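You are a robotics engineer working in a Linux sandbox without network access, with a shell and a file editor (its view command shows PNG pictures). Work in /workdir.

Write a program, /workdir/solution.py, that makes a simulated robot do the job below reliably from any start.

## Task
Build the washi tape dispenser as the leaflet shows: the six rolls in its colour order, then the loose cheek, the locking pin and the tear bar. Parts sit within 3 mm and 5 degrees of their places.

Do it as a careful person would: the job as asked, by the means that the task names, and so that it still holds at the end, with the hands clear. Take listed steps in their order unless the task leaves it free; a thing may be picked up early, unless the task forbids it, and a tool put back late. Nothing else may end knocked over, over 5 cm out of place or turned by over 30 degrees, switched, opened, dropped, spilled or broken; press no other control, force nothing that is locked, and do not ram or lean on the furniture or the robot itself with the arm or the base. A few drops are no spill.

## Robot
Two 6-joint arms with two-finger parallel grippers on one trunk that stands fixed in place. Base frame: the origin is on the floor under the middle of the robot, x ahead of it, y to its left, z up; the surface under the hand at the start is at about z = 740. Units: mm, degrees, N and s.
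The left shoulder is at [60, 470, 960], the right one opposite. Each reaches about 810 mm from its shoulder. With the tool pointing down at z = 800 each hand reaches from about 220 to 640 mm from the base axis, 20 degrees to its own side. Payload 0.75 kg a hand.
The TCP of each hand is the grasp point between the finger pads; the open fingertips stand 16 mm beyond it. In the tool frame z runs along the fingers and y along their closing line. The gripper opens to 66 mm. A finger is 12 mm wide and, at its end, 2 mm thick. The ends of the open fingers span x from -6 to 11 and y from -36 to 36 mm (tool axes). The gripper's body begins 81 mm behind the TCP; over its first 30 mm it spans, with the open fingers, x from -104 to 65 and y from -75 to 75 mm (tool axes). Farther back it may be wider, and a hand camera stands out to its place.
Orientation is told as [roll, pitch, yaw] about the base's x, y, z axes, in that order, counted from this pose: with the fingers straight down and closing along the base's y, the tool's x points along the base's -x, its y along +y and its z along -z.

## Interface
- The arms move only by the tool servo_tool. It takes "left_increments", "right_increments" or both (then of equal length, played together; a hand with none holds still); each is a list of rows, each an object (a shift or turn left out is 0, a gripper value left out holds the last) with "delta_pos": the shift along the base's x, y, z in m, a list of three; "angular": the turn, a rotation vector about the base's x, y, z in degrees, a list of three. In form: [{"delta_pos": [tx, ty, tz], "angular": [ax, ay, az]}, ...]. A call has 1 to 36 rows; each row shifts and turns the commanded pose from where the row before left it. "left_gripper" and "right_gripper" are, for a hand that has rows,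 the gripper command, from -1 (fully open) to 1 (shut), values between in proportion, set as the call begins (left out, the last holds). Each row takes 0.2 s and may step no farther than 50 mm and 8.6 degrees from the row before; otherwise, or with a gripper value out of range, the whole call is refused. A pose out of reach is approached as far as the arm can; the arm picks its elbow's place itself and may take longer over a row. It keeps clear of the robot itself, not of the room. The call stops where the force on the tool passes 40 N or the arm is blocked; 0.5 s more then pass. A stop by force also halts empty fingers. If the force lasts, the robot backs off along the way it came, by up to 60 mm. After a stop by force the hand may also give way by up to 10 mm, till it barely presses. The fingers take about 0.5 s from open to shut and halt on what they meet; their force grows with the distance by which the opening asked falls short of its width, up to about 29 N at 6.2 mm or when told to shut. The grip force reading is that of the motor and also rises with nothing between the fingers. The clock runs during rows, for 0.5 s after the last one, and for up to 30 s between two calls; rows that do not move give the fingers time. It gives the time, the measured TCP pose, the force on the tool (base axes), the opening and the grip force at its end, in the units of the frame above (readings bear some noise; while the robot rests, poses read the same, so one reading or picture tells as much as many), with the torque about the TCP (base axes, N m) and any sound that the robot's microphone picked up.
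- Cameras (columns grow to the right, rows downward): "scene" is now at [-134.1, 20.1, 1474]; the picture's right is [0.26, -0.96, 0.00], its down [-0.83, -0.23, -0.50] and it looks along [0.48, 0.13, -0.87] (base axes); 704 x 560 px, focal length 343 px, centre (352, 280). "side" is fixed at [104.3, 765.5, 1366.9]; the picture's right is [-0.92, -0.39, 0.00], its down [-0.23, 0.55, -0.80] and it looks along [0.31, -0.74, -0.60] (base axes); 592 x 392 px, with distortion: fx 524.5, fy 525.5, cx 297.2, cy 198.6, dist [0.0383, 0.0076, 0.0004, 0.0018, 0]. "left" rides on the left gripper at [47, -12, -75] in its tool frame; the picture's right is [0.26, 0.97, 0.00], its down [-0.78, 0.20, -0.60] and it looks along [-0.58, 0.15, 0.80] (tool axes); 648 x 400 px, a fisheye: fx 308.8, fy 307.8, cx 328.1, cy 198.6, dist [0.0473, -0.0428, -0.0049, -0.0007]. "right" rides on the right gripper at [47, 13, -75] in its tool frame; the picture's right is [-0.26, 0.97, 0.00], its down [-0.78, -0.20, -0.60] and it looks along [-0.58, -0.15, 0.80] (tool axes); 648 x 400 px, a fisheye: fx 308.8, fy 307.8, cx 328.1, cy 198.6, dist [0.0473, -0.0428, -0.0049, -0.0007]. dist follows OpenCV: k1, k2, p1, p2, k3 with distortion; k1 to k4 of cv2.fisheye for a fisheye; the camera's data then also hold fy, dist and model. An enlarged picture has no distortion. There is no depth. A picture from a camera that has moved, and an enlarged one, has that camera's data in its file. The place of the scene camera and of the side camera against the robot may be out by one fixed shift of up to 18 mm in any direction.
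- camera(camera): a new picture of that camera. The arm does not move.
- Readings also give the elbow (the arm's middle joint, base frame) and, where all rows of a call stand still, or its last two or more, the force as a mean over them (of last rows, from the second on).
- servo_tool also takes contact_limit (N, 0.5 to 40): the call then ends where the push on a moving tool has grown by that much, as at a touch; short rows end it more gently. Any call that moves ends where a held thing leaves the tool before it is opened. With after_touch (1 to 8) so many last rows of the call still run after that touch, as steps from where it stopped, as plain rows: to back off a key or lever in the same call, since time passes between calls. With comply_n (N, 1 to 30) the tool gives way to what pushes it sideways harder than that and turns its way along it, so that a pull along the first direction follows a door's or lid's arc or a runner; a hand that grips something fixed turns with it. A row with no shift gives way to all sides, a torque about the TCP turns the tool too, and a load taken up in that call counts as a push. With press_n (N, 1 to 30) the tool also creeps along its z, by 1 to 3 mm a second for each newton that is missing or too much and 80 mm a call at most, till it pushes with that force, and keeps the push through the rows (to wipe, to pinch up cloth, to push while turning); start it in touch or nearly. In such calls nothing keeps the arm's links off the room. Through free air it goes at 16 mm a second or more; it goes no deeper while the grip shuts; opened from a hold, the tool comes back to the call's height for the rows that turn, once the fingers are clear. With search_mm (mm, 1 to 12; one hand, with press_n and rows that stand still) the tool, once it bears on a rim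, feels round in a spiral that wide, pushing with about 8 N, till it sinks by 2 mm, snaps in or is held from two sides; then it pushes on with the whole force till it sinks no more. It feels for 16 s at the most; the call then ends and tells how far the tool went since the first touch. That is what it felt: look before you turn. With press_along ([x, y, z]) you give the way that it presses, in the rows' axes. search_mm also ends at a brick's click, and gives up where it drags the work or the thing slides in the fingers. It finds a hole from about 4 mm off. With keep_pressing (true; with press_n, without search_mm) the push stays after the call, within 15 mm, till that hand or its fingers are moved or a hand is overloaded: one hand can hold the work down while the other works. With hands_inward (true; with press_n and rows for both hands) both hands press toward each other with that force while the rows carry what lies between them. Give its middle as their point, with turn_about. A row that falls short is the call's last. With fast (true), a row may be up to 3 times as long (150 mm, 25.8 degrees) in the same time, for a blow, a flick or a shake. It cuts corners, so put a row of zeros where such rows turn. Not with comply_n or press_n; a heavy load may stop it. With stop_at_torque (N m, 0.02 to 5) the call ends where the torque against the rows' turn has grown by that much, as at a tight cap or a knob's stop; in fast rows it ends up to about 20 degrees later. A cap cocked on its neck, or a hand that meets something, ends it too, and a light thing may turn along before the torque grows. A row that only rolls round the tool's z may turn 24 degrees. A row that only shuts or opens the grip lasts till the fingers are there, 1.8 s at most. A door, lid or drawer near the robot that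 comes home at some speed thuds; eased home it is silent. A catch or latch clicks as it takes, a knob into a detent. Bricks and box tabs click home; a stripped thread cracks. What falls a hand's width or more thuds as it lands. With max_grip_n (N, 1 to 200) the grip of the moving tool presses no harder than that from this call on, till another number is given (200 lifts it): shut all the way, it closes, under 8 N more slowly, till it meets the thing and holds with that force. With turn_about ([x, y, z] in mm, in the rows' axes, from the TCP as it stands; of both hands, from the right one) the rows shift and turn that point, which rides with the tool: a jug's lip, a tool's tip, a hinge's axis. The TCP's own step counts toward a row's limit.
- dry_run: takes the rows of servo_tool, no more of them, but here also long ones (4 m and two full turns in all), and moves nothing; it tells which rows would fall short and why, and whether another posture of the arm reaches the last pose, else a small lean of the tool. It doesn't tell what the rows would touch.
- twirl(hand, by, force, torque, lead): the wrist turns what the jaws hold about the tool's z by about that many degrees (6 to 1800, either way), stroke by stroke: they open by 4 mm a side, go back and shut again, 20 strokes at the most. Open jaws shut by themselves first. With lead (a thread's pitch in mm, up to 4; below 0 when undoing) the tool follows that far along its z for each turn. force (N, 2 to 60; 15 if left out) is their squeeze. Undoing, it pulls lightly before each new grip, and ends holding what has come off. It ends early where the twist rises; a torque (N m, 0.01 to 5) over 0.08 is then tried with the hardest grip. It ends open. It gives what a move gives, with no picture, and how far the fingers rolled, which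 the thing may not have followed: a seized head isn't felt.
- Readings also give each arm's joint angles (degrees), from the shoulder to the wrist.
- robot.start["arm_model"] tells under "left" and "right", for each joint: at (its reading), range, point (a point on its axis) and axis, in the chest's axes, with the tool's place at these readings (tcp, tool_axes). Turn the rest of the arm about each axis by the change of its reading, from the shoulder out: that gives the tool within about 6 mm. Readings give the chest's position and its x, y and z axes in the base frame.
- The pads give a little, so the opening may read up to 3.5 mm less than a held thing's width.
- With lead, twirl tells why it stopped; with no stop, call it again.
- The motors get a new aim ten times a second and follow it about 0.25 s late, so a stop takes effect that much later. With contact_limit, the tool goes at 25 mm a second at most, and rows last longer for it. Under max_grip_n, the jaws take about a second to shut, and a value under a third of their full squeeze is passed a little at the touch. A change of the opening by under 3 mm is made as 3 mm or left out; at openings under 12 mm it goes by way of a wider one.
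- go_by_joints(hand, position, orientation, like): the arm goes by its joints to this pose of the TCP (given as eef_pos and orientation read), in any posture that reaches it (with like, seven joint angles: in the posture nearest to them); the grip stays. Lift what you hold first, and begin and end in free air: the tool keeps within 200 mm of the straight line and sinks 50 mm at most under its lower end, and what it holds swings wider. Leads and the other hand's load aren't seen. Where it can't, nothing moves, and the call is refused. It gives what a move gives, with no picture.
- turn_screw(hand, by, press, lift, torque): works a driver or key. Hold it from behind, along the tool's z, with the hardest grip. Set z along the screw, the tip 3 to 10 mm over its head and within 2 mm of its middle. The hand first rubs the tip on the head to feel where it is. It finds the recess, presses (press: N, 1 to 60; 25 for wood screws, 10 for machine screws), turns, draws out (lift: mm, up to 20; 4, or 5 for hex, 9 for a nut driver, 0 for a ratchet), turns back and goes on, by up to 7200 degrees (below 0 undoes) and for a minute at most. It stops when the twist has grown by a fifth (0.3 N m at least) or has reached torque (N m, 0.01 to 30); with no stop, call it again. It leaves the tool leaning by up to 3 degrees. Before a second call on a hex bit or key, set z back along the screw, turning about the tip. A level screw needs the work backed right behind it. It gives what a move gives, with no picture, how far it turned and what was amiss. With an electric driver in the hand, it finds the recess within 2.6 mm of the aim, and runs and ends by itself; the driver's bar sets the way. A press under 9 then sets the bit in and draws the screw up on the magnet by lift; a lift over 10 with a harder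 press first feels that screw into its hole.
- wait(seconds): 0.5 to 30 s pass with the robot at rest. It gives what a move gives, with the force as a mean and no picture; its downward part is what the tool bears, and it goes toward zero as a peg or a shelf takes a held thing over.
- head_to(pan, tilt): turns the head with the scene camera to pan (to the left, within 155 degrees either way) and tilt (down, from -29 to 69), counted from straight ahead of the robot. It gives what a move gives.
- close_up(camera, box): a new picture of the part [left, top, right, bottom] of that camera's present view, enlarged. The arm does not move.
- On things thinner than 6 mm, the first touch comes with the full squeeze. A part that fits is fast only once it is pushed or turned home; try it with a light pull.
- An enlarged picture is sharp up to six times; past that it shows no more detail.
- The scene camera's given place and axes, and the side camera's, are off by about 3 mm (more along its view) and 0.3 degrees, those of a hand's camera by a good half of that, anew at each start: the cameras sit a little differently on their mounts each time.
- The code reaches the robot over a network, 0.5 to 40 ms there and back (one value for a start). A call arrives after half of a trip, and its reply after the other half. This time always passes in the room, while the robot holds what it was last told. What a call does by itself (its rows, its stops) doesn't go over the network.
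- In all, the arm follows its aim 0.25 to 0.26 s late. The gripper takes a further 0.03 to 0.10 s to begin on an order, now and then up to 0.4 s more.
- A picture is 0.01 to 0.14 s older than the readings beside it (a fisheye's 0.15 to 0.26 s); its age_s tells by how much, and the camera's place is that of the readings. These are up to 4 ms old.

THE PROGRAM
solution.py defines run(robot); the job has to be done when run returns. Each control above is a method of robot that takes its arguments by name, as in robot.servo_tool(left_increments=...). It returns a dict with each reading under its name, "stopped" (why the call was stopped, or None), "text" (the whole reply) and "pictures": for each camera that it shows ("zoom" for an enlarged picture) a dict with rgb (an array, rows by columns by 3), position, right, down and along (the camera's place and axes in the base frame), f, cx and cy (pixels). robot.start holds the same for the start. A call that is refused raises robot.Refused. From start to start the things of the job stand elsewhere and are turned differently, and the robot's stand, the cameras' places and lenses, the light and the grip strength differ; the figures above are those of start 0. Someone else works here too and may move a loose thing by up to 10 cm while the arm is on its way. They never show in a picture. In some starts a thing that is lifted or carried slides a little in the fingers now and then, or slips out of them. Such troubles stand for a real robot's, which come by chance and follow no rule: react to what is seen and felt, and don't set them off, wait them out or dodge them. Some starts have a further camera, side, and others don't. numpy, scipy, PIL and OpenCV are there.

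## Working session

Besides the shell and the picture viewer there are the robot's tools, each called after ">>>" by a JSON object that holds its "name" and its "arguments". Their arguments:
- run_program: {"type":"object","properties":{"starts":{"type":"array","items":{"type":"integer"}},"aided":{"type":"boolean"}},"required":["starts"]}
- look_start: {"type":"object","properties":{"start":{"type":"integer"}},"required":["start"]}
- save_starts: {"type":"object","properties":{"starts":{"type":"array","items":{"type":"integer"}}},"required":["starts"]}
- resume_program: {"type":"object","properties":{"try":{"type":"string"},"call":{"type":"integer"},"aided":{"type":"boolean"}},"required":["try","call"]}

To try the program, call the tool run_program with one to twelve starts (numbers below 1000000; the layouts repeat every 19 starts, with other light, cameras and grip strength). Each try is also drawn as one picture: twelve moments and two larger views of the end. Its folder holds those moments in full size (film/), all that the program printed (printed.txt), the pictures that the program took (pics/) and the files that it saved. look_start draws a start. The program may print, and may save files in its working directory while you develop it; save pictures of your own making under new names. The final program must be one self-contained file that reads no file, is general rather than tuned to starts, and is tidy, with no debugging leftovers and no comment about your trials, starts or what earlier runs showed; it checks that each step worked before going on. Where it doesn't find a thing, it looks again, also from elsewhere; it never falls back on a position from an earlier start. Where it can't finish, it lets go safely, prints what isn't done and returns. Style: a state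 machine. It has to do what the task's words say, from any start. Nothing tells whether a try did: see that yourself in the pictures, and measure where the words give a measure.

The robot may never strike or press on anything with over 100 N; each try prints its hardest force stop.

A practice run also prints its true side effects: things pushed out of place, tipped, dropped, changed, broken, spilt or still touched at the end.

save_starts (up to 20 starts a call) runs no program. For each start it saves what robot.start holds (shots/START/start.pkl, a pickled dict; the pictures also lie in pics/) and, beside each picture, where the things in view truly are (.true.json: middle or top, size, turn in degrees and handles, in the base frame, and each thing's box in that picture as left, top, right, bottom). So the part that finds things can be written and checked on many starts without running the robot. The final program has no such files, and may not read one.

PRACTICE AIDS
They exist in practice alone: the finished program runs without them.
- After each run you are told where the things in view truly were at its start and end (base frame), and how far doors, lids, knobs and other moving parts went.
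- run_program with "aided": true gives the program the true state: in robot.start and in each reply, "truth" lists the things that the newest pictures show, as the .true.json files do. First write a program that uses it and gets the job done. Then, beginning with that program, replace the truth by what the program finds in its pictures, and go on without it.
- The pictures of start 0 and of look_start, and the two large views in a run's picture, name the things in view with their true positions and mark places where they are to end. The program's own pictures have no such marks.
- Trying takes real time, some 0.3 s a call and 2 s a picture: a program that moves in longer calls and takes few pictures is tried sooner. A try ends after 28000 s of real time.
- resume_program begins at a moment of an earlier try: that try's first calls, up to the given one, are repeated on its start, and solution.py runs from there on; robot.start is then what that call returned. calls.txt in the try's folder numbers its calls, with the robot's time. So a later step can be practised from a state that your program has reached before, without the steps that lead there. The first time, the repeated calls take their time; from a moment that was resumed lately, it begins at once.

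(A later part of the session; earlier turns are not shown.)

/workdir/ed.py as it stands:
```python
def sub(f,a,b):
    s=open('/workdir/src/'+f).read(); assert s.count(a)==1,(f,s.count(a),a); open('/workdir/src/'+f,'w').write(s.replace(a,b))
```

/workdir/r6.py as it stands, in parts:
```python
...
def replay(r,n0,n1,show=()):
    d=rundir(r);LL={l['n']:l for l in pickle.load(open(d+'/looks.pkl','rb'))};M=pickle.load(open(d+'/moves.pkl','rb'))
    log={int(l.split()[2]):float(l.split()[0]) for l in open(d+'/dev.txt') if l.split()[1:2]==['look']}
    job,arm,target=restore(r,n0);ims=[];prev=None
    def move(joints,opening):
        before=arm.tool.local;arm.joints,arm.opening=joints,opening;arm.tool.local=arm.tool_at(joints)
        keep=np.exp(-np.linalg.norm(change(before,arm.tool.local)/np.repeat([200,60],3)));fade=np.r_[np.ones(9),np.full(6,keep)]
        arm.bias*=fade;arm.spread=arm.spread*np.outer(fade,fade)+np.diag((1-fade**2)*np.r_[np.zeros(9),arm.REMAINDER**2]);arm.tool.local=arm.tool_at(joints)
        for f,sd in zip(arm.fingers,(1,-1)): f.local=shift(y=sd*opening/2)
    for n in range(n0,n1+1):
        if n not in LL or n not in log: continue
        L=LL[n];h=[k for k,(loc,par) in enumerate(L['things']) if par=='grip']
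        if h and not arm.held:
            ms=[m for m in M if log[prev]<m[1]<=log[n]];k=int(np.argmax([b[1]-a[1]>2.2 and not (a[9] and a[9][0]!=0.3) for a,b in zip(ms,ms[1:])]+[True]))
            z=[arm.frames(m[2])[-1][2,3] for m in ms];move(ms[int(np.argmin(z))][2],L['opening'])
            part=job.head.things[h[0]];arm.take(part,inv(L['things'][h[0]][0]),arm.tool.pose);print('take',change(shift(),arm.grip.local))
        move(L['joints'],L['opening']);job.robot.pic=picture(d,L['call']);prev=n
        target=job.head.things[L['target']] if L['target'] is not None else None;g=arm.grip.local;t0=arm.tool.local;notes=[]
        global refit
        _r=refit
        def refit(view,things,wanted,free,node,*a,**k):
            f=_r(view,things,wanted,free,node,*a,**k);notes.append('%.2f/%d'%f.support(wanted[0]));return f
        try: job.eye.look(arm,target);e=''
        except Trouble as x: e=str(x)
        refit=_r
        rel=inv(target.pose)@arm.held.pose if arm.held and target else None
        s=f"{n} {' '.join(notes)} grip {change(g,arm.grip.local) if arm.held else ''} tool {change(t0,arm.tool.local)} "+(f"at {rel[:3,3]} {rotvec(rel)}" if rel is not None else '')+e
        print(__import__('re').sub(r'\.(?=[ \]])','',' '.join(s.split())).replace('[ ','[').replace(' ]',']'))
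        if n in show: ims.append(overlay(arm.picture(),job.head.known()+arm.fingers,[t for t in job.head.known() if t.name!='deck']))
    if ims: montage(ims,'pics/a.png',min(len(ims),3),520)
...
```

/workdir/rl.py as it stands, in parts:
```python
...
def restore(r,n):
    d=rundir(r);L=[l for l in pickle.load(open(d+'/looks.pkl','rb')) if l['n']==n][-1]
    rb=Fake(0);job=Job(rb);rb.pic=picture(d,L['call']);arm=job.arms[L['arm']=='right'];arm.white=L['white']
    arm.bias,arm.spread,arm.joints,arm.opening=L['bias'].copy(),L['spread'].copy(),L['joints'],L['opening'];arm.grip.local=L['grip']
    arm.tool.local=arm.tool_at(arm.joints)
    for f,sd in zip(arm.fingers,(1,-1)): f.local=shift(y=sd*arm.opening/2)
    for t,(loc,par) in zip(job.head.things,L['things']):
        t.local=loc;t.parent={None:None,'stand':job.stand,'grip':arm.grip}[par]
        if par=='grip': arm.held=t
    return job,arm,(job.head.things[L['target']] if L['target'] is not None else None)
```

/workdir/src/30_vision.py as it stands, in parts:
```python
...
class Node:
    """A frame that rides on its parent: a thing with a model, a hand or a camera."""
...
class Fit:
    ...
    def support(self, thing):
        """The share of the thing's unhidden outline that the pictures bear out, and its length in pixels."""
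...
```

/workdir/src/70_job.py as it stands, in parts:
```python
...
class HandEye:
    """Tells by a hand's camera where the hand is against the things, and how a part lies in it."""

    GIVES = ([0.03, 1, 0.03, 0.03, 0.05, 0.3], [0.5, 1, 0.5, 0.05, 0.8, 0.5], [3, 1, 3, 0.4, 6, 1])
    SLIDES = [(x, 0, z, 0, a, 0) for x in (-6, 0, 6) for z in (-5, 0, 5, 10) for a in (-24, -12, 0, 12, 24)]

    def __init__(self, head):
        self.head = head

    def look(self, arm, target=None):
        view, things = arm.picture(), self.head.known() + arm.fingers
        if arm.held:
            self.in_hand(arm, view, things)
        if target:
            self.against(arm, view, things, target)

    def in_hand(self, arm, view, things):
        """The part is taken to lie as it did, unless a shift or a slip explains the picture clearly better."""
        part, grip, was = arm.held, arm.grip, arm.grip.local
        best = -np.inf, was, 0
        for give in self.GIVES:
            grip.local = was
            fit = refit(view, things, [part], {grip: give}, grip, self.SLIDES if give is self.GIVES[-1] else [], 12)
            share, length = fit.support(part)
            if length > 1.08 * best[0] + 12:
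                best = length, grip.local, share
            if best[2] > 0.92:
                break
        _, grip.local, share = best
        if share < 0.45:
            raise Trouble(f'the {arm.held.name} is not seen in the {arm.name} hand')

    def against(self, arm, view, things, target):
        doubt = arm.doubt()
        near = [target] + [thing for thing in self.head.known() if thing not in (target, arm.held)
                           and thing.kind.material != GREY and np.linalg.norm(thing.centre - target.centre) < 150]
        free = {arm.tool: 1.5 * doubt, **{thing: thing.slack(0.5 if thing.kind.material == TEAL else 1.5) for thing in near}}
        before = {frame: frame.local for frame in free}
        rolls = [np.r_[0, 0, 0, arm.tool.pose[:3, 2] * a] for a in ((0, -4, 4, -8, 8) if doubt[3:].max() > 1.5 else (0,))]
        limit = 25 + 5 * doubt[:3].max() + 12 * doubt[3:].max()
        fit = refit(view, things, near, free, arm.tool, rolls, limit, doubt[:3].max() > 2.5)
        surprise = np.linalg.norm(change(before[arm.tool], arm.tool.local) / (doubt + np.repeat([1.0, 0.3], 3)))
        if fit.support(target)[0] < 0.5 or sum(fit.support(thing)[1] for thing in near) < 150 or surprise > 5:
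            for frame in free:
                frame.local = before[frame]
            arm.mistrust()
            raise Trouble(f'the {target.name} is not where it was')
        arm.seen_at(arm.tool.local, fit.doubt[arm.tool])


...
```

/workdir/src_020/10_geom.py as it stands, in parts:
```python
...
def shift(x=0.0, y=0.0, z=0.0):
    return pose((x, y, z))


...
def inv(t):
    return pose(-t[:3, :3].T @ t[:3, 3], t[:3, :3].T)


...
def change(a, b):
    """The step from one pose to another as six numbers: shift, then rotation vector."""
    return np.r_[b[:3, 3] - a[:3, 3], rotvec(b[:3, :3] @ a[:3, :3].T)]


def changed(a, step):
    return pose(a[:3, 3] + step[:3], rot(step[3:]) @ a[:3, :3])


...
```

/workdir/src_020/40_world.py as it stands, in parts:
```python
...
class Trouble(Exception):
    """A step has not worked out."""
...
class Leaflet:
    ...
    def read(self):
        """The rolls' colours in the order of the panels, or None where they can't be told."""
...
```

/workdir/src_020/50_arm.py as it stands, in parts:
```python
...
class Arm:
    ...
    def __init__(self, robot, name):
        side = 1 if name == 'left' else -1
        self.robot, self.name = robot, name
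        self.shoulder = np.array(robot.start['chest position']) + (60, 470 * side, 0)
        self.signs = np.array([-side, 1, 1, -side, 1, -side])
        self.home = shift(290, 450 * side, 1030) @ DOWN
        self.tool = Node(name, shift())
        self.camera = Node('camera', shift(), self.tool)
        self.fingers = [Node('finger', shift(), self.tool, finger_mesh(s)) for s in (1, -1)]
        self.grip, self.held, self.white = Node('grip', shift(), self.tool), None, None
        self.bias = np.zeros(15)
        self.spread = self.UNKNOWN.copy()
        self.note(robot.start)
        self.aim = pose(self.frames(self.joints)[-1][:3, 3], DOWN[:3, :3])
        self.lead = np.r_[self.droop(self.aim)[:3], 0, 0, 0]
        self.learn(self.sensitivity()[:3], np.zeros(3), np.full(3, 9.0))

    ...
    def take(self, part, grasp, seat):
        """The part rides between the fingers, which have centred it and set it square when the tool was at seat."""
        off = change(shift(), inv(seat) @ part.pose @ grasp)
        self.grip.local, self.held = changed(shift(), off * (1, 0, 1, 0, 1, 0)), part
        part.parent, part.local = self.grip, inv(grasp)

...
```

```bash
cd /workdir; python3 - <<'E'
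from ed import sub
s=open('src/70_job.py').read()
a=s.index('    def in_hand(');b=s.index('    def against(')
s=s[:a]+'''    def in_hand(self, arm, view, things, anew):
        """The part is taken to lie about as it was last measured, unless a slip explains the picture clearly better."""
        part, grip = arm.held, arm.grip
        share, length = Fit([view], things, [part], {grip: self.FIRM}, origins={grip: arm.settled}).support(part)
        if share < 0.92:
            firm = grip.local
            slipped = refit(view, things, [part], {grip: self.LOOSE}, grip, self.SLIDES, 12).support(part)
            if slipped[1] > (1.02 if anew else 1.08) * length + 10:
                share, anew = slipped[0], True
            else:
                grip.local = firm
        if share < 0.45:
            raise Trouble(f'the {part.name} is not seen in the {arm.name} hand')
        if anew:
            arm.settled = grip.local

'''+s[b:]
open('src/70_job.py','w').write(s)
sub('70_job.py',"    GIVES = ([0.03, 1, 0.03, 0.03, 0.05, 0.3], [0.5, 1, 0.5, 0.05, 0.8, 0.5], [3, 1, 3, 0.4, 6, 1])\n","    FIRM, LOOSE = [0.4, 1, 0.4, 0.05, 0.8, 0.5], [3, 1, 3, 0.3, 6, 1]\n")
sub('70_job.py',"def look(self, arm, target=None):","def look(self, arm, target=None, anew=False):")
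sub('70_job.py',"self.in_hand(arm, view, things)","self.in_hand(arm, view, things, anew)")
sub('50_arm.py',"        self.grip.local, self.held = changed(shift(), off * (1, 0, 1, 0, 1, 0)), part\n        part.parent, part.local = self.grip, inv(grasp)","        self.grip.local = self.settled = changed(shift(), off * (1, 0, 1, 0, 1, 0))\n        self.held, part.parent, part.local = part, self.grip, inv(grasp)")
sub('50_arm.py',"self.grip, self.held, self.white = Node('grip', shift(), self.tool), None, None","self.grip, self.settled, self.held, self.white = Node('grip', shift(), self.tool), shift(), None, None")
s=open('r6.py').read()
s=s.replace("print('take',change(shift(),arm.grip.local))","print('take',change(shift(),arm.grip.local));nt=n")
s=s.replace("ims=[];prev=None","ims=[];prev=None;nt=-9").replace("job.eye.look(arm,target);e=''","job.eye.look(arm,target,n<=nt+1);e=''")
s=s.replace("""        global refit
        _r=refit
        def refit(view,things,wanted,free,node,*a,**k):
            f=_r(view,things,wanted,free,node,*a,**k);notes.append('%.2f/%d'%f.support(wanted[0]));return f
""","""        global Fit
        _r=Fit
        def Fit(views,things,wanted,*a,**k):
            f=_r(views,things,wanted,*a,**k);x=wanted[0].name[0]+'%.2f/%d'%f.support(wanted[0])
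            if sum(y[0]==x[0] for y in notes)<2: notes.append(x)
            return f
""").replace("        refit=_r\n","        Fit=_r\n")
open('r6.py','w').write(s)
s=open('rl.py').read().replace("arm.grip.local=L['grip']","arm.grip.local=L['grip'];arm.settled=L.get('settled',L['grip'])");open('rl.py','w').write(s)
E
./lg.sh 020_start10 880 950 look | sed -E 's/.*look ([0-9]+).*\| pin (.*)\| stand ([^ ]*).*at/\1 \2 \3/'
(echo pin5; python3 r6.py 020_start5 144 155; echo cheek0;  python3 r6.py 020_start0 61 70 ) > t1.txt & (echo pin10; python3 r6.py 020_start10 81 90 84 86; echo cheek5; python3 r6.py 020_start5 85 93) > t2.txt; wait; cat t1.txt t2.txt | sed -E 's/tool \[[^]]*\]//'
```

```text
 893.0 look 83 c615 | pin 0.72/385 [-1.3 -1.2 -2.4 0.5 1.2 -0.2] w 14.3
84 0.82/386 [-0.3 0.3 -0.9 -0.2 0.2 0.1]  0.71/135 [59.8 2.4 98.5] w 14.3
85 0.86/395 [0.5 -0 -1.1 0.2 1.5 -0.2]  0.69/136 [57.6 6.1 76.5] w 14.3
86 0.82/405 [-0.2 0.1 0.4 -0.2 -0.6 0.2]  0.66/135 [55.1 9.5 68.7] w 14.3
87 0.89/419 [0.2 -0.2 -0 0.1 0.1 -0]  0.66/140 [55.3 6.2 69.3] w 14.3
88 0.92/410 [-0.1 0 0.1 -0.2 0.1 0.2]  0.66/207 [54.6 8 55.5] w 14.3
89 0.90/306 [-0.1 0.1 -0 -0 0.1 -0]  0.63/252 [54.9 7 34.3] w 14.3
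90 0.92/346 [0.4 -0.3 -0.9 -0 -1.2 0.1]  0.56/289 [54.9 5.3 13.1] w 14.3
pin5
144 p0.88/176 grip 
145 p0.92/260 grip 
take [-2.9  0.  -4.2  0.  -0.3  0. ]
146 p0.77/313 p0.85/342 grip [-1 0.3 -0.8 -0.2 1.2 0.8] 
147 p0.88/243 p0.88/240 s0.79/691 grip [0.6 0.8 0.3 -0 0.6 0.1]  at [70.4 8.6 89.6] [1.8 1.7 -120.7]
148 p0.89/178 p0.89/176 s0.83/726 grip [0 -0 -0.1 -0 -0.3 0.1]  at [56.2 7.6 75.1] [-0.1 0.7 -121.1]
149 p0.79/97 p0.77/96 s0.86/745 grip [0 -0.5 0 0 0.4 -0.1]  at [60.4 17.7 74.7] [7.7 6.7 -120.6]
150 p0.84/96 p0.85/93 s0.86/710 grip [0.2 0.3 0.1 -0 0.1 0]  at [59.3 18.2 67.3] [8.2 6.8 -120.7]
151 p0.75/106 p0.85/101 s0.85/653 grip [-0.1 -0 -0.1 0 -0.1 -0]  at [61.2 19.1 68.5] [9.2 7.2 -120.8]
152 p0.86/98 p0.89/93 s0.84/723 grip [-0 0.1 -0 -0 0 0]  at [59.9 17.2 70.6] [8.1 6.3 -120.9]
153 p0.79/94 p0.78/94 s0.84/680 grip [0 -0.1 0 0 -0 -0]  at [61.3 18 70.4] [9.1 6.9 -120.7]
154 p0.48/87 p0.58/91 s0.82/667 grip [-0.1 -0.1 -0.1 -0 -0 0]  at [60.5 18.9 56.1] [9.1 6.8 -120.9]
155 p0.69/146 p0.91/205 s0.83/679 grip [-0.5 -0.1 -0.2 0.2 3.5 -0.9]  at [62.9 25.9 34.4] [13 10.4 -119.7]
cheek0
61 c0.95/534 grip 
62 c0.97/670 grip 
take [-0.9  0.   0.   0.   0.   0. ]
63 c0.97/605 grip [0.3 -1.3 0.1 -0 -0.1 0.9] 
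64 c0.96/491 s0.93/621 grip [-0.1 0.2 0.1 0 -0 -0]  at [97.3 4.7 87] [-0.4 -0.5 -0.1]
65 c0.95/430 s0.87/546 grip [-0.2 0.6 -0 0 0.3 -0.2]  at [83.8 6.4 56.1] [-0.1 -0.1 0.2]
66 c0.96/436 s0.94/629 grip [-0.1 -0.5 -0.2 0 0.1 -0.1]  at [68.8 7 55.9] [-0.2 -0.2 0.2]
67 c0.95/412 s0.95/606 grip [0 0.3 0.1 -0 -0.2 -0.1]  at [65.5 6.7 56.4] [-0.2 -1.3 0.4]
68 c0.97/403 s0.93/588 grip [-0.1 -0 0.2 0 -0.5 -0.2]  at [64.8 7 55.6] [-0.6 -1.3 0.3]
69 c0.97/421 s0.92/557 grip [-0.2 0 -0 0 -0.3 -0.1]  at [62.8 7.1 55.3] [-0.7 -1.5 0.3]
70 c0.90/327 c0.96/467 s0.93/667 grip [0.1 0.4 -0.2 0.6 0.8 -0]  at [70.1 6.7 56] [0.3 -0.6 0.3]
pin10
81 p0.02/8 p0.85/449 grip 
82 p0.86/565 p0.81/535 grip 
take [-0.8  0.  -0.3  0.   1.1  0. ]
83 p0.61/388 p0.72/385 grip [-0.7 -1.3 -2.2 0 0.2 -0.5] 
84 p0.79/313 p0.80/326 s0.65/123 s0.74/140 grip [-0.3 0.4 -0.2 -0 -0.5 0.1]  at [59.3 3.8 98.2] [-1.5 2 112.1]
85 p0.93/247 s0.71/133 s0.71/133 grip [0.1 0.1 -0.1 0 0.1 -0.1]  at [55.6 10.4 76.1] [-0.4 0.5 110.5]
86 p0.95/233 s0.67/134 s0.67/134 grip [-0 0.3 0 -0 -0 0]  at [53.7 12.7 68.3] [1.3 -0.7 110.5]
87 p0.95/230 s0.65/133 s0.65/133 grip [0.1 -0.2 0.1 0 0.1 -0]  at [53.9 9.3 68.9] [0.5 0.1 110.6]
88 p0.91/186 p0.91/187 s0.69/209 s0.69/209 grip [0 0.1 0 -0 0 0.1]  at [53.5 10.9 55.2] [0.7 0.1 110.1]
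89 p0.85/93 p0.86/107 s0.60/238 s0.60/239 grip [-0 0 0 -0 -0.1 0]  at [53.7 10.1 34] [1 -0.3 110.2]
90 p0.85/97 p0.80/85 s0.66/322 s0.66/323 grip [-0 -0.1 0 -0 0.1 0.2]  at [53.6 6.2 11.9] [-0.3 3.1 109.9]
cheek5
85 c0.93/507 grip 
86 c0.92/632 grip 
take [ 0.5  0.  -0.5  0.   0.   0. ]
87 c0.96/597 grip [0.3 -1.3 -0.2 -0 0.1 -1] 
88 c0.98/550 s0.80/439 grip [0.5 -0.8 -0.1 -0 -0.2 0]  at [99.3 4.9 82.7] [-3.1 -2.1 1.1]
89 c0.96/479 s0.82/411 grip [-0.4 0 -0.5 0 1.7 0.5]  at [83.3 6.6 56] [-1.5 -2.3 -0]
90 c0.87/446 c0.96/492 s0.84/409 grip [0.1 -0.3 -0.3 -0 0.3 -0]  at [82 7.6 54.8] [-3.6 -1.8 0.7]
91 c0.64/329 c0.96/482 s0.84/438 grip [-1.1 0.4 0.9 0.5 5 0.1]  at [82.5 7 55.8] [-0.5 -1.2 0.7]
92 c0.96/482 s0.84/447 grip [-0.2 -0.3 -0.1 0 1.5 -0]  at [82.1 6.3 55.8] [-0.9 -1.4 0.6]
93 c0.95/556 s0.82/548 grip [0 0.2 0.1 0 -0.2 0]  at [98.9 6.1 79.7] [-3 -1.8 0.5]
```

View /workdir/pics/a.png

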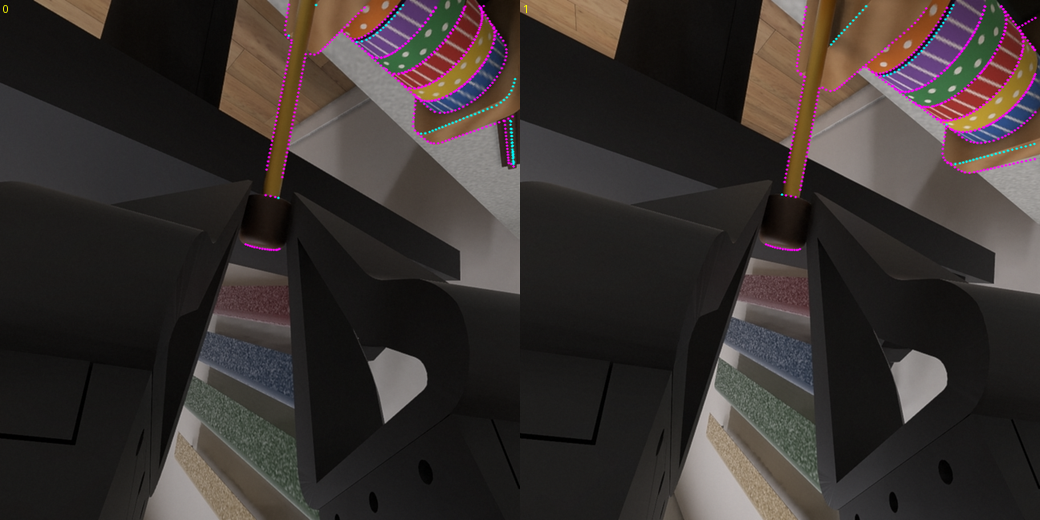

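```bash
cd /workdir && wc -l src/*.py && cat src/70_job.py
```

```text
   81 src/10_geom.py
   89 src/20_mesh.py
   26 src/25_palette.py
   96 src/27_parts.py
  262 src/30_vision.py
  241 src/40_world.py
  241 src/50_arm.py
  293 src/60_plan.py
  370 src/70_job.py
   94 src/90_dev.py
 1793 total
# ---------------------------------------------------------------- the hand cameras

def refit(view, things, wanted, free, node, steps, limit, always=False):
    """Fits the wanted things; if the picture doesn't bear out the first, also from other starts of one frame."""
    start = {frame: frame.local for frame in free}

    def fitted(local, reaches):
        for frame in free:
            frame.local = start[frame]
        node.local = local
        fit = Fit([view], things, wanted, free, reaches, start)
        return sum(fit.support(thing)[1] for thing in wanted), fit, {frame: frame.local for frame in free}

    tried = [fitted(node.local, (14, 9, 5, 3))]
    if always or tried[0][1].support(wanted[0])[0] < 0.75:
        for frame in free:
            frame.local = start[frame]
        starts = []
        for step in steps:
            node.local = changed(start[node], np.array(step, float))
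            pixels, gain = view.best_shift(things, wanted, limit)
            camera = view.camera.pose
            move = camera[:3, :2] @ pixels * apply(inv(camera), wanted[0].centre)[2] / view.f
            node.put(pose(-move if view.camera.rides_on(node) else move) @ node.pose, node.parent)
            starts.append((gain, node.local))
        tried += [fitted(local, (24, 14, 9, 5, 3)) for _, local in sorted(starts, key=lambda item: -item[0])[:3]]
    _, fit, found = max(tried, key=lambda item: item[0])
    for frame in free:
        frame.local = found[frame]
    return fit


class HandEye:
    """Tells by a hand's camera where the hand is against the things, and how a part lies in it."""

    FIRM, LOOSE = [0.4, 1, 0.4, 0.05, 0.8, 0.5], [3, 1, 3, 0.3, 6, 1]
    SLIDES = [(x, 0, z, 0, a, 0) for x in (-6, 0, 6) for z in (-5, 0, 5, 10) for a in (-24, -12, 0, 12, 24)]

    def __init__(self, head):
        self.head = head

    def look(self, arm, target=None, anew=False):
        view, things = arm.picture(), self.head.known() + arm.fingers
        if arm.held:
            self.in_hand(arm, view, things, anew)
        if target:
            self.against(arm, view, things, target)

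    def in_hand(self, arm, view, things, anew):
        """The part is taken to lie about as it was last measured, unless a slip explains the picture clearly better."""
        part, grip = arm.held, arm.grip
        share, length = Fit([view], things, [part], {grip: self.FIRM}, origins={grip: arm.settled}).support(part)
        if share < 0.92:
            firm = grip.local
            slipped = refit(view, things, [part], {grip: self.LOOSE}, grip, self.SLIDES, 12).support(part)
            if slipped[1] > (1.02 if anew else 1.08) * length + 10:
                share, anew = slipped[0], True
            else:
                grip.local = firm
        if share < 0.45:
            raise Trouble(f'the {part.name} is not seen in the {arm.name} hand')
        if anew:
            arm.settled = grip.local

    def against(self, arm, view, things, target):
        doubt = arm.doubt()
        near = [target] + [thing for thing in self.head.known() if thing not in (target, arm.held)
                           and thing.kind.material != GREY and np.linalg.norm(thing.centre - target.centre) < 150]
        free = {arm.tool: 1.5 * doubt, **{thing: thing.slack(0.5 if thing.kind.material == TEAL else 1.5) for thing in near}}
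        before = {frame: frame.local for frame in free}
        rolls = [np.r_[0, 0, 0, arm.tool.pose[:3, 2] * a] for a in ((0, -4, 4, -8, 8) if doubt[3:].max() > 1.5 else (0,))]
        limit = 25 + 5 * doubt[:3].max() + 12 * doubt[3:].max()
        fit = refit(view, things, near, free, arm.tool, rolls, limit, doubt[:3].max() > 2.5)
        surprise = np.linalg.norm(change(before[arm.tool], arm.tool.local) / (doubt + np.repeat([1.0, 0.3], 3)))
        if fit.support(target)[0] < 0.5 or sum(fit.support(thing)[1] for thing in near) < 150 or surprise > 5:
            for frame in free:
                frame.local = before[frame]
            arm.mistrust()
            raise Trouble(f'the {target.name} is not where it was')
        arm.seen_at(arm.tool.local, fit.doubt[arm.tool])


# ---------------------------------------------------------------- the job

TROUBLES = 6

class Job:
    """The state machine: each state does one step, checks it and returns the next state."""

    HEAD_POSES = ((0, 52), (22, 48), (-22, 48), (0, 62))
    TRIES = 8

    def __init__(self, robot):
        self.robot = robot
        self.arms = [Arm(robot, 'left'), Arm(robot, 'right')]
        self.stand = Part('stand', stand_kind(), STAND)
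        self.rolls = {colour: Part(colour + ' roll', roll_kind(colour), ROLL) for colour in COLOURS}
        self.rest = [Part('cheek', cheek_kind(), CHEEK, CHEEK_PLACE, CHEEK_ROUTE),
                     Part('pin', pin_kind(), PIN, PIN_PLACE, PIN_ROUTE),
                     Part('tear bar', bar_kind(), BAR, BAR_PLACE, BAR_ROUTE)]
        self.holders = [Thing('block', block_kind()), Thing('rest', rest_kind()), Thing('rest', rest_kind())]
        sheet, deck = Thing('leaflet', leaflet_kind()), Thing('deck', deck_kind())
        deck.put(shift(30, 0, 820))
        self.head = Head(robot, [self.stand, *self.rolls.values(), *self.rest, *self.holders, sheet, deck])
        self.leaflet, self.eye = Leaflet(self.head, sheet), HandEye(self.head)
        self.planner = Planner(self.arms, self.head.known, self.head.free_table)
        self.order, self.part, self.plan, self.arm = [], None, None, None
        self.done, self.tries, self.troubles = set(), Counter(), 0
        self.trail, self.nudging = [], False

    def run(self):
        state = self.survey
        while state:
            try:
                state = state()
            except (Trouble, self.robot.Refused) as trouble:
                print(f'{state.__name__}: {trouble}')
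                self.troubles += 1
                state = self.recover if self.troubles < TROUBLES + 3 else self.finish

    # states

    def survey(self):
        """Parks the arms, reads the leaflet and finds everything."""
        self.park()
        for pan, tilt in self.HEAD_POSES:
            self.head.aim(pan, tilt)
            if not self.leaflet.thing.located:
                self.leaflet.find()
            for group in self.groups():
                self.find_loose(group)
                self.head.level()
            colours = self.leaflet.read() if self.leaflet.thing.located else None
            if colours and self.stand.located:
                break
        else:
            print('The stand or the leaflet is not to be found.')
            return self.finish
        for colour, place, lead in zip(colours, ROLL_PLACES, ROLL_LEADS):
            self.rolls[colour].place, self.rolls[colour].route = place, roll_route(place[0, 3] + lead)
        self.order = [self.rolls[colour] for colour in colours] + self.rest
        return self.choose

    def choose(self):
        """Checks the table and the stand, and picks the first part that isn't in its place."""
        self.inspect()
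        self.done = {part for part in self.order if self.seated(part, 4.0 if part in self.done or self.tries[part] > 3 else 2.3)}
        self.part = next((part for part in self.order if part not in self.done), None)
        if self.part is None or self.tries[self.part] >= self.TRIES or self.troubles >= TROUBLES:
            return self.finish
        self.tries[self.part] += 1
        if not self.part.located:
            return self.search
        return self.prepare if self.mounted() or self.tries[self.stand] >= 3 else self.draw_near

    def search(self):
        """Looks for a missing part again, with the head turned elsewhere."""
        for pan, tilt in self.HEAD_POSES[1:] + self.HEAD_POSES[:1]:
            self.head.aim(pan, tilt)
            if not self.part.located:
                self.head.find(self.part)
        if not self.part.located:
            raise Trouble(f'the {self.part.name} is not to be found')
        return self.prepare

    def draw_near(self):
        """If the empty stand is hard to reach, draws it by its axle to where both arms work on it with ease."""
        stand, spot = self.stand, self.planner.handy_spot(self.stand)
        if spot is None:
            return self.prepare
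        hold = self.planner.transfer(stand, stand.pose, [Stage(stand.pose), Stage(spot)], self.planner.table).hold
        if hold is None:
            return self.prepare
        self.tries.update({stand: 1, self.part: -1})
        self.arm = arm = hold.arm
        self.grasp(stand, hold)
        grasp = inv(stand.pose) @ arm.tool.pose
        arm.drag(spot @ grasp)
        stand.put(shift(*(arm.tool.pose @ inv(grasp))[:2, 3], TABLE) @ turn(z=yaw_of(spot)))
        self.let_go(hold.openings[2])
        self.park()
        return self.choose

    def prepare(self):
        self.plan = self.planner.plan(self.part, self.stand)
        if self.plan.hold is None:
            raise Trouble(f'no arm can take the {self.part.name}')
        self.arm, self.nudging = self.plan.hold.arm, self.part.parent is self.stand
        self.part.local = self.part.local @ self.plan.relabel
        return self.pick

    def pick(self):
        arm, part = self.arm, self.part
        self.grasp(part, self.plan.hold)
        seat = arm.tool.pose
        if not self.nudging and not arm.feel(shift(z=part.handling.lift) @ seat, 6, 2.2):
            arm.feel(seat, 6, 2.2)
            raise Trouble(f'the {part.name} does not come free')
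        arm.take(part, self.plan.hold.grasp, seat)
        self.check_grip()
        self.eye.look(arm)
        return self.insert if self.nudging else self.carry

    def carry(self):
        arm, plan = self.arm, self.plan
        arm.follow(self.planner.path(arm, self.tool_for(plan.route[0])))
        self.check_grip()
        self.eye.look(arm, self.stand if plan.anchor is self.stand else None)
        return self.insert

    def insert(self):
        """Leads the part from stage to stage; where it is held up, it goes one stage back."""
        route, k, setbacks = self.plan.route, 1, 0
        while k < len(route):
            self.trail = route[:k]
            if self.bring(route[k]):
                k += 1
            else:
                k, setbacks = max(k - 1, 0), setbacks + 1
                if setbacks > 4:
                    raise Trouble(f'the {self.part.name} does not go in')
        return self.release

    def release(self):
        self.part.put(self.part.pose, self.stand if self.plan.anchor is self.stand else None)
        self.let_go(self.plan.hold.openings[2])
        self.park()
        return self.choose

    def recover(self):
        """After a step that failed: backs the hand out, with the part if it still has it, and parks."""
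        arm = self.arm
        if arm and arm.held and self.gripped():
            trail, self.trail = self.trail, []
            if self.nudging or not all(arm.feel(self.tool_for(stage), stage.stride, 2.2) for stage in trail[::-1]):
                return self.release
        elif arm:
            self.let_go(max(arm.opening + 10, 40))
        self.park()
        return self.resume if arm and arm.held else self.choose if self.order else self.survey

    def resume(self):
        """Plans anew for the part in the hand; after several tries it is set down, to be taken afresh."""
        arm, part = self.arm, self.part
        self.check_grip()
        self.tries[part] += 1
        held = lambda: replace(self.plan.hold, grasp=inv(part.pose) @ arm.tool.pose)
        if self.tries[part] % 4 and self.tries[part] < self.TRIES and self.troubles < TROUBLES:
            self.inspect()
            self.eye.look(arm)
            plan = self.planner.plan(part, self.stand, held())
            if plan.hold:
                self.plan = plan
                return self.carry
        plan = self.planner.setting_down(part, held())
        if plan.hold is None:
            raise Trouble(f'there is no room to set the {part.name} down')
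        self.plan = plan
        arm.follow(self.planner.path(arm, self.tool_for(plan.route[0])))
        arm.feel(self.tool_for(plan.route[1]), 5)
        return self.release

    def finish(self):
        for arm in self.arms:
            if arm.held:
                arm.rest(66, 4)
        missing = [part.name for part in self.order if not self.seated(part, 3.0)] if self.order else ['all parts']
        print('Not in place: ' + ', '.join(missing) if missing else 'The dispenser is built.')

    # steps that the states share

    def park(self):
        for arm in self.arms:
            if gap(arm.tool.pose, arm.home)[0] > 40:
                arm.follow(self.planner.path(arm, arm.home))

    def mounted(self):
        return [part for part in self.order if part.parent is self.stand]

    def groups(self):
        """The things in the order in which they are best found."""
        (cheek, pin, bar), (block, *rests) = self.rest, self.holders
        return [*self.rolls.values(), cheek], [self.stand, block], [pin, bar, *rests]

    def find_loose(self, things):
        for thing in things:
            if thing.parent is None:
                self.head.find(thing)

    def inspect(self):
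        """Measures the stand and the parts on it, then all else; a part that isn't seen on the stand counts as loose."""
        stand, mounted = self.stand, self.mounted()
        self.head.forget()
        if not self.head.find(stand):
            raise Trouble('the stand is not to be found')
        free = {stand: stand.slack(), **{part: part.slack(0.4 if part in self.done else 2.0) for part in mounted}}
        fit = Fit([self.head.view_of(stand.centre, 115)], self.head.known(), [stand] + mounted, free, (10, 6, 4, 3))
        for part in mounted:
            if fit.support(part)[0] < 0.4 and part not in self.done:
                part.put(None)
        self.find_loose(thing for group in self.groups() for thing in group if thing is not stand)

    def seated(self, part, within):
        if part.parent is not self.stand:
            return False
        tilt = max(90 - abs(90 - angle(part.local[:3, k], part.place[:3, k])) for k in part.handling.axes)
        return np.linalg.norm(apply(part.local, part.middle) - apply(part.place, part.middle)) < within and tilt < 2 * within

    def grasp(self, part, hold):
        """Comes up to the part, looking twice, and shuts the fingers on it."""
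        arm, (wide, width, _) = hold.arm, hold.openings
        far, near = (hold.grasp @ shift(z=-back) for back in self.planner.LOOK)
        arm.follow(self.planner.path(arm, part.pose @ far), opening=wide)
        self.eye.look(arm, part)
        arm.go(part.pose @ near, 2.5)
        self.eye.look(arm, part)
        if not arm.feel(part.pose @ hold.grasp, 6):
            raise Trouble(f'the fingers are held up at the {part.name}')
        arm.rest(0, 5)
        if abs(arm.opening - width) > 1.5 + 0.08 * width:
            raise Trouble(f'the fingers have not got the {part.name}')

    def gripped(self):
        """Whether the part is still held. If it slipped out at the stand, it may have stayed there."""
        arm, part = self.arm, self.part
        if arm.opening > 0.5 * self.plan.hold.openings[1]:
            return True
        if self.plan.anchor is self.stand and (self.nudging or len(self.trail) > 1):
            part.put(part.pose, self.stand)
        else:
            part.put(None)
        arm.held = None
        return False

    def check_grip(self):
        if not self.gripped():
            raise Trouble(f'the {self.part.name} has left the fingers')

    def tool_for(self, stage):
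        return self.plan.anchor.pose @ stage.where @ inv(self.part.pose) @ self.arm.tool.pose

    def bring(self, stage):
        """Moves the held part to a stage and looks, till it is there; tells whether it got there."""
        arm, part, anchor = self.arm, self.part, self.plan.anchor
        before, last = (anchor.pose @ s.where for s in self.plan.route[-2:])
        way = unit(last[:3, 3] - before[:3, 3])
        for slack in (1.0, 1.0, 1.3, 1.7):
            free = arm.feel(self.tool_for(stage), stage.stride, 0.6 * min(stage.across, stage.along, 3) + 0.2)
            self.check_grip()
            self.eye.look(arm, anchor if anchor is self.stand else None)
            miss = apply(part.pose, part.handling.keys) - apply(anchor.pose @ stage.where, part.handling.keys)
            along, across = (miss @ way).mean(), np.linalg.norm(np.cross(miss, way), axis=1).max()
            if abs(along) < slack * stage.along and across < slack * stage.across:
                return True
            if not free and along < -stage.along and slack > 1:
                break
        return False

    def let_go(self, opening):
        """Opens the fingers and draws them back along themselves."""
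        arm, start = self.arm, self.arm.tool.pose
        arm.held, self.arm, self.trail = None, None, []
        arm.rest(opening, 4)
        if gap(start, arm.home)[0] > 40:
            arm.feel(start @ shift(z=-21), 7, 2.2)
            arm.go(start @ shift(z=-45), 5)


def run(robot):
    Job(robot).run()
```

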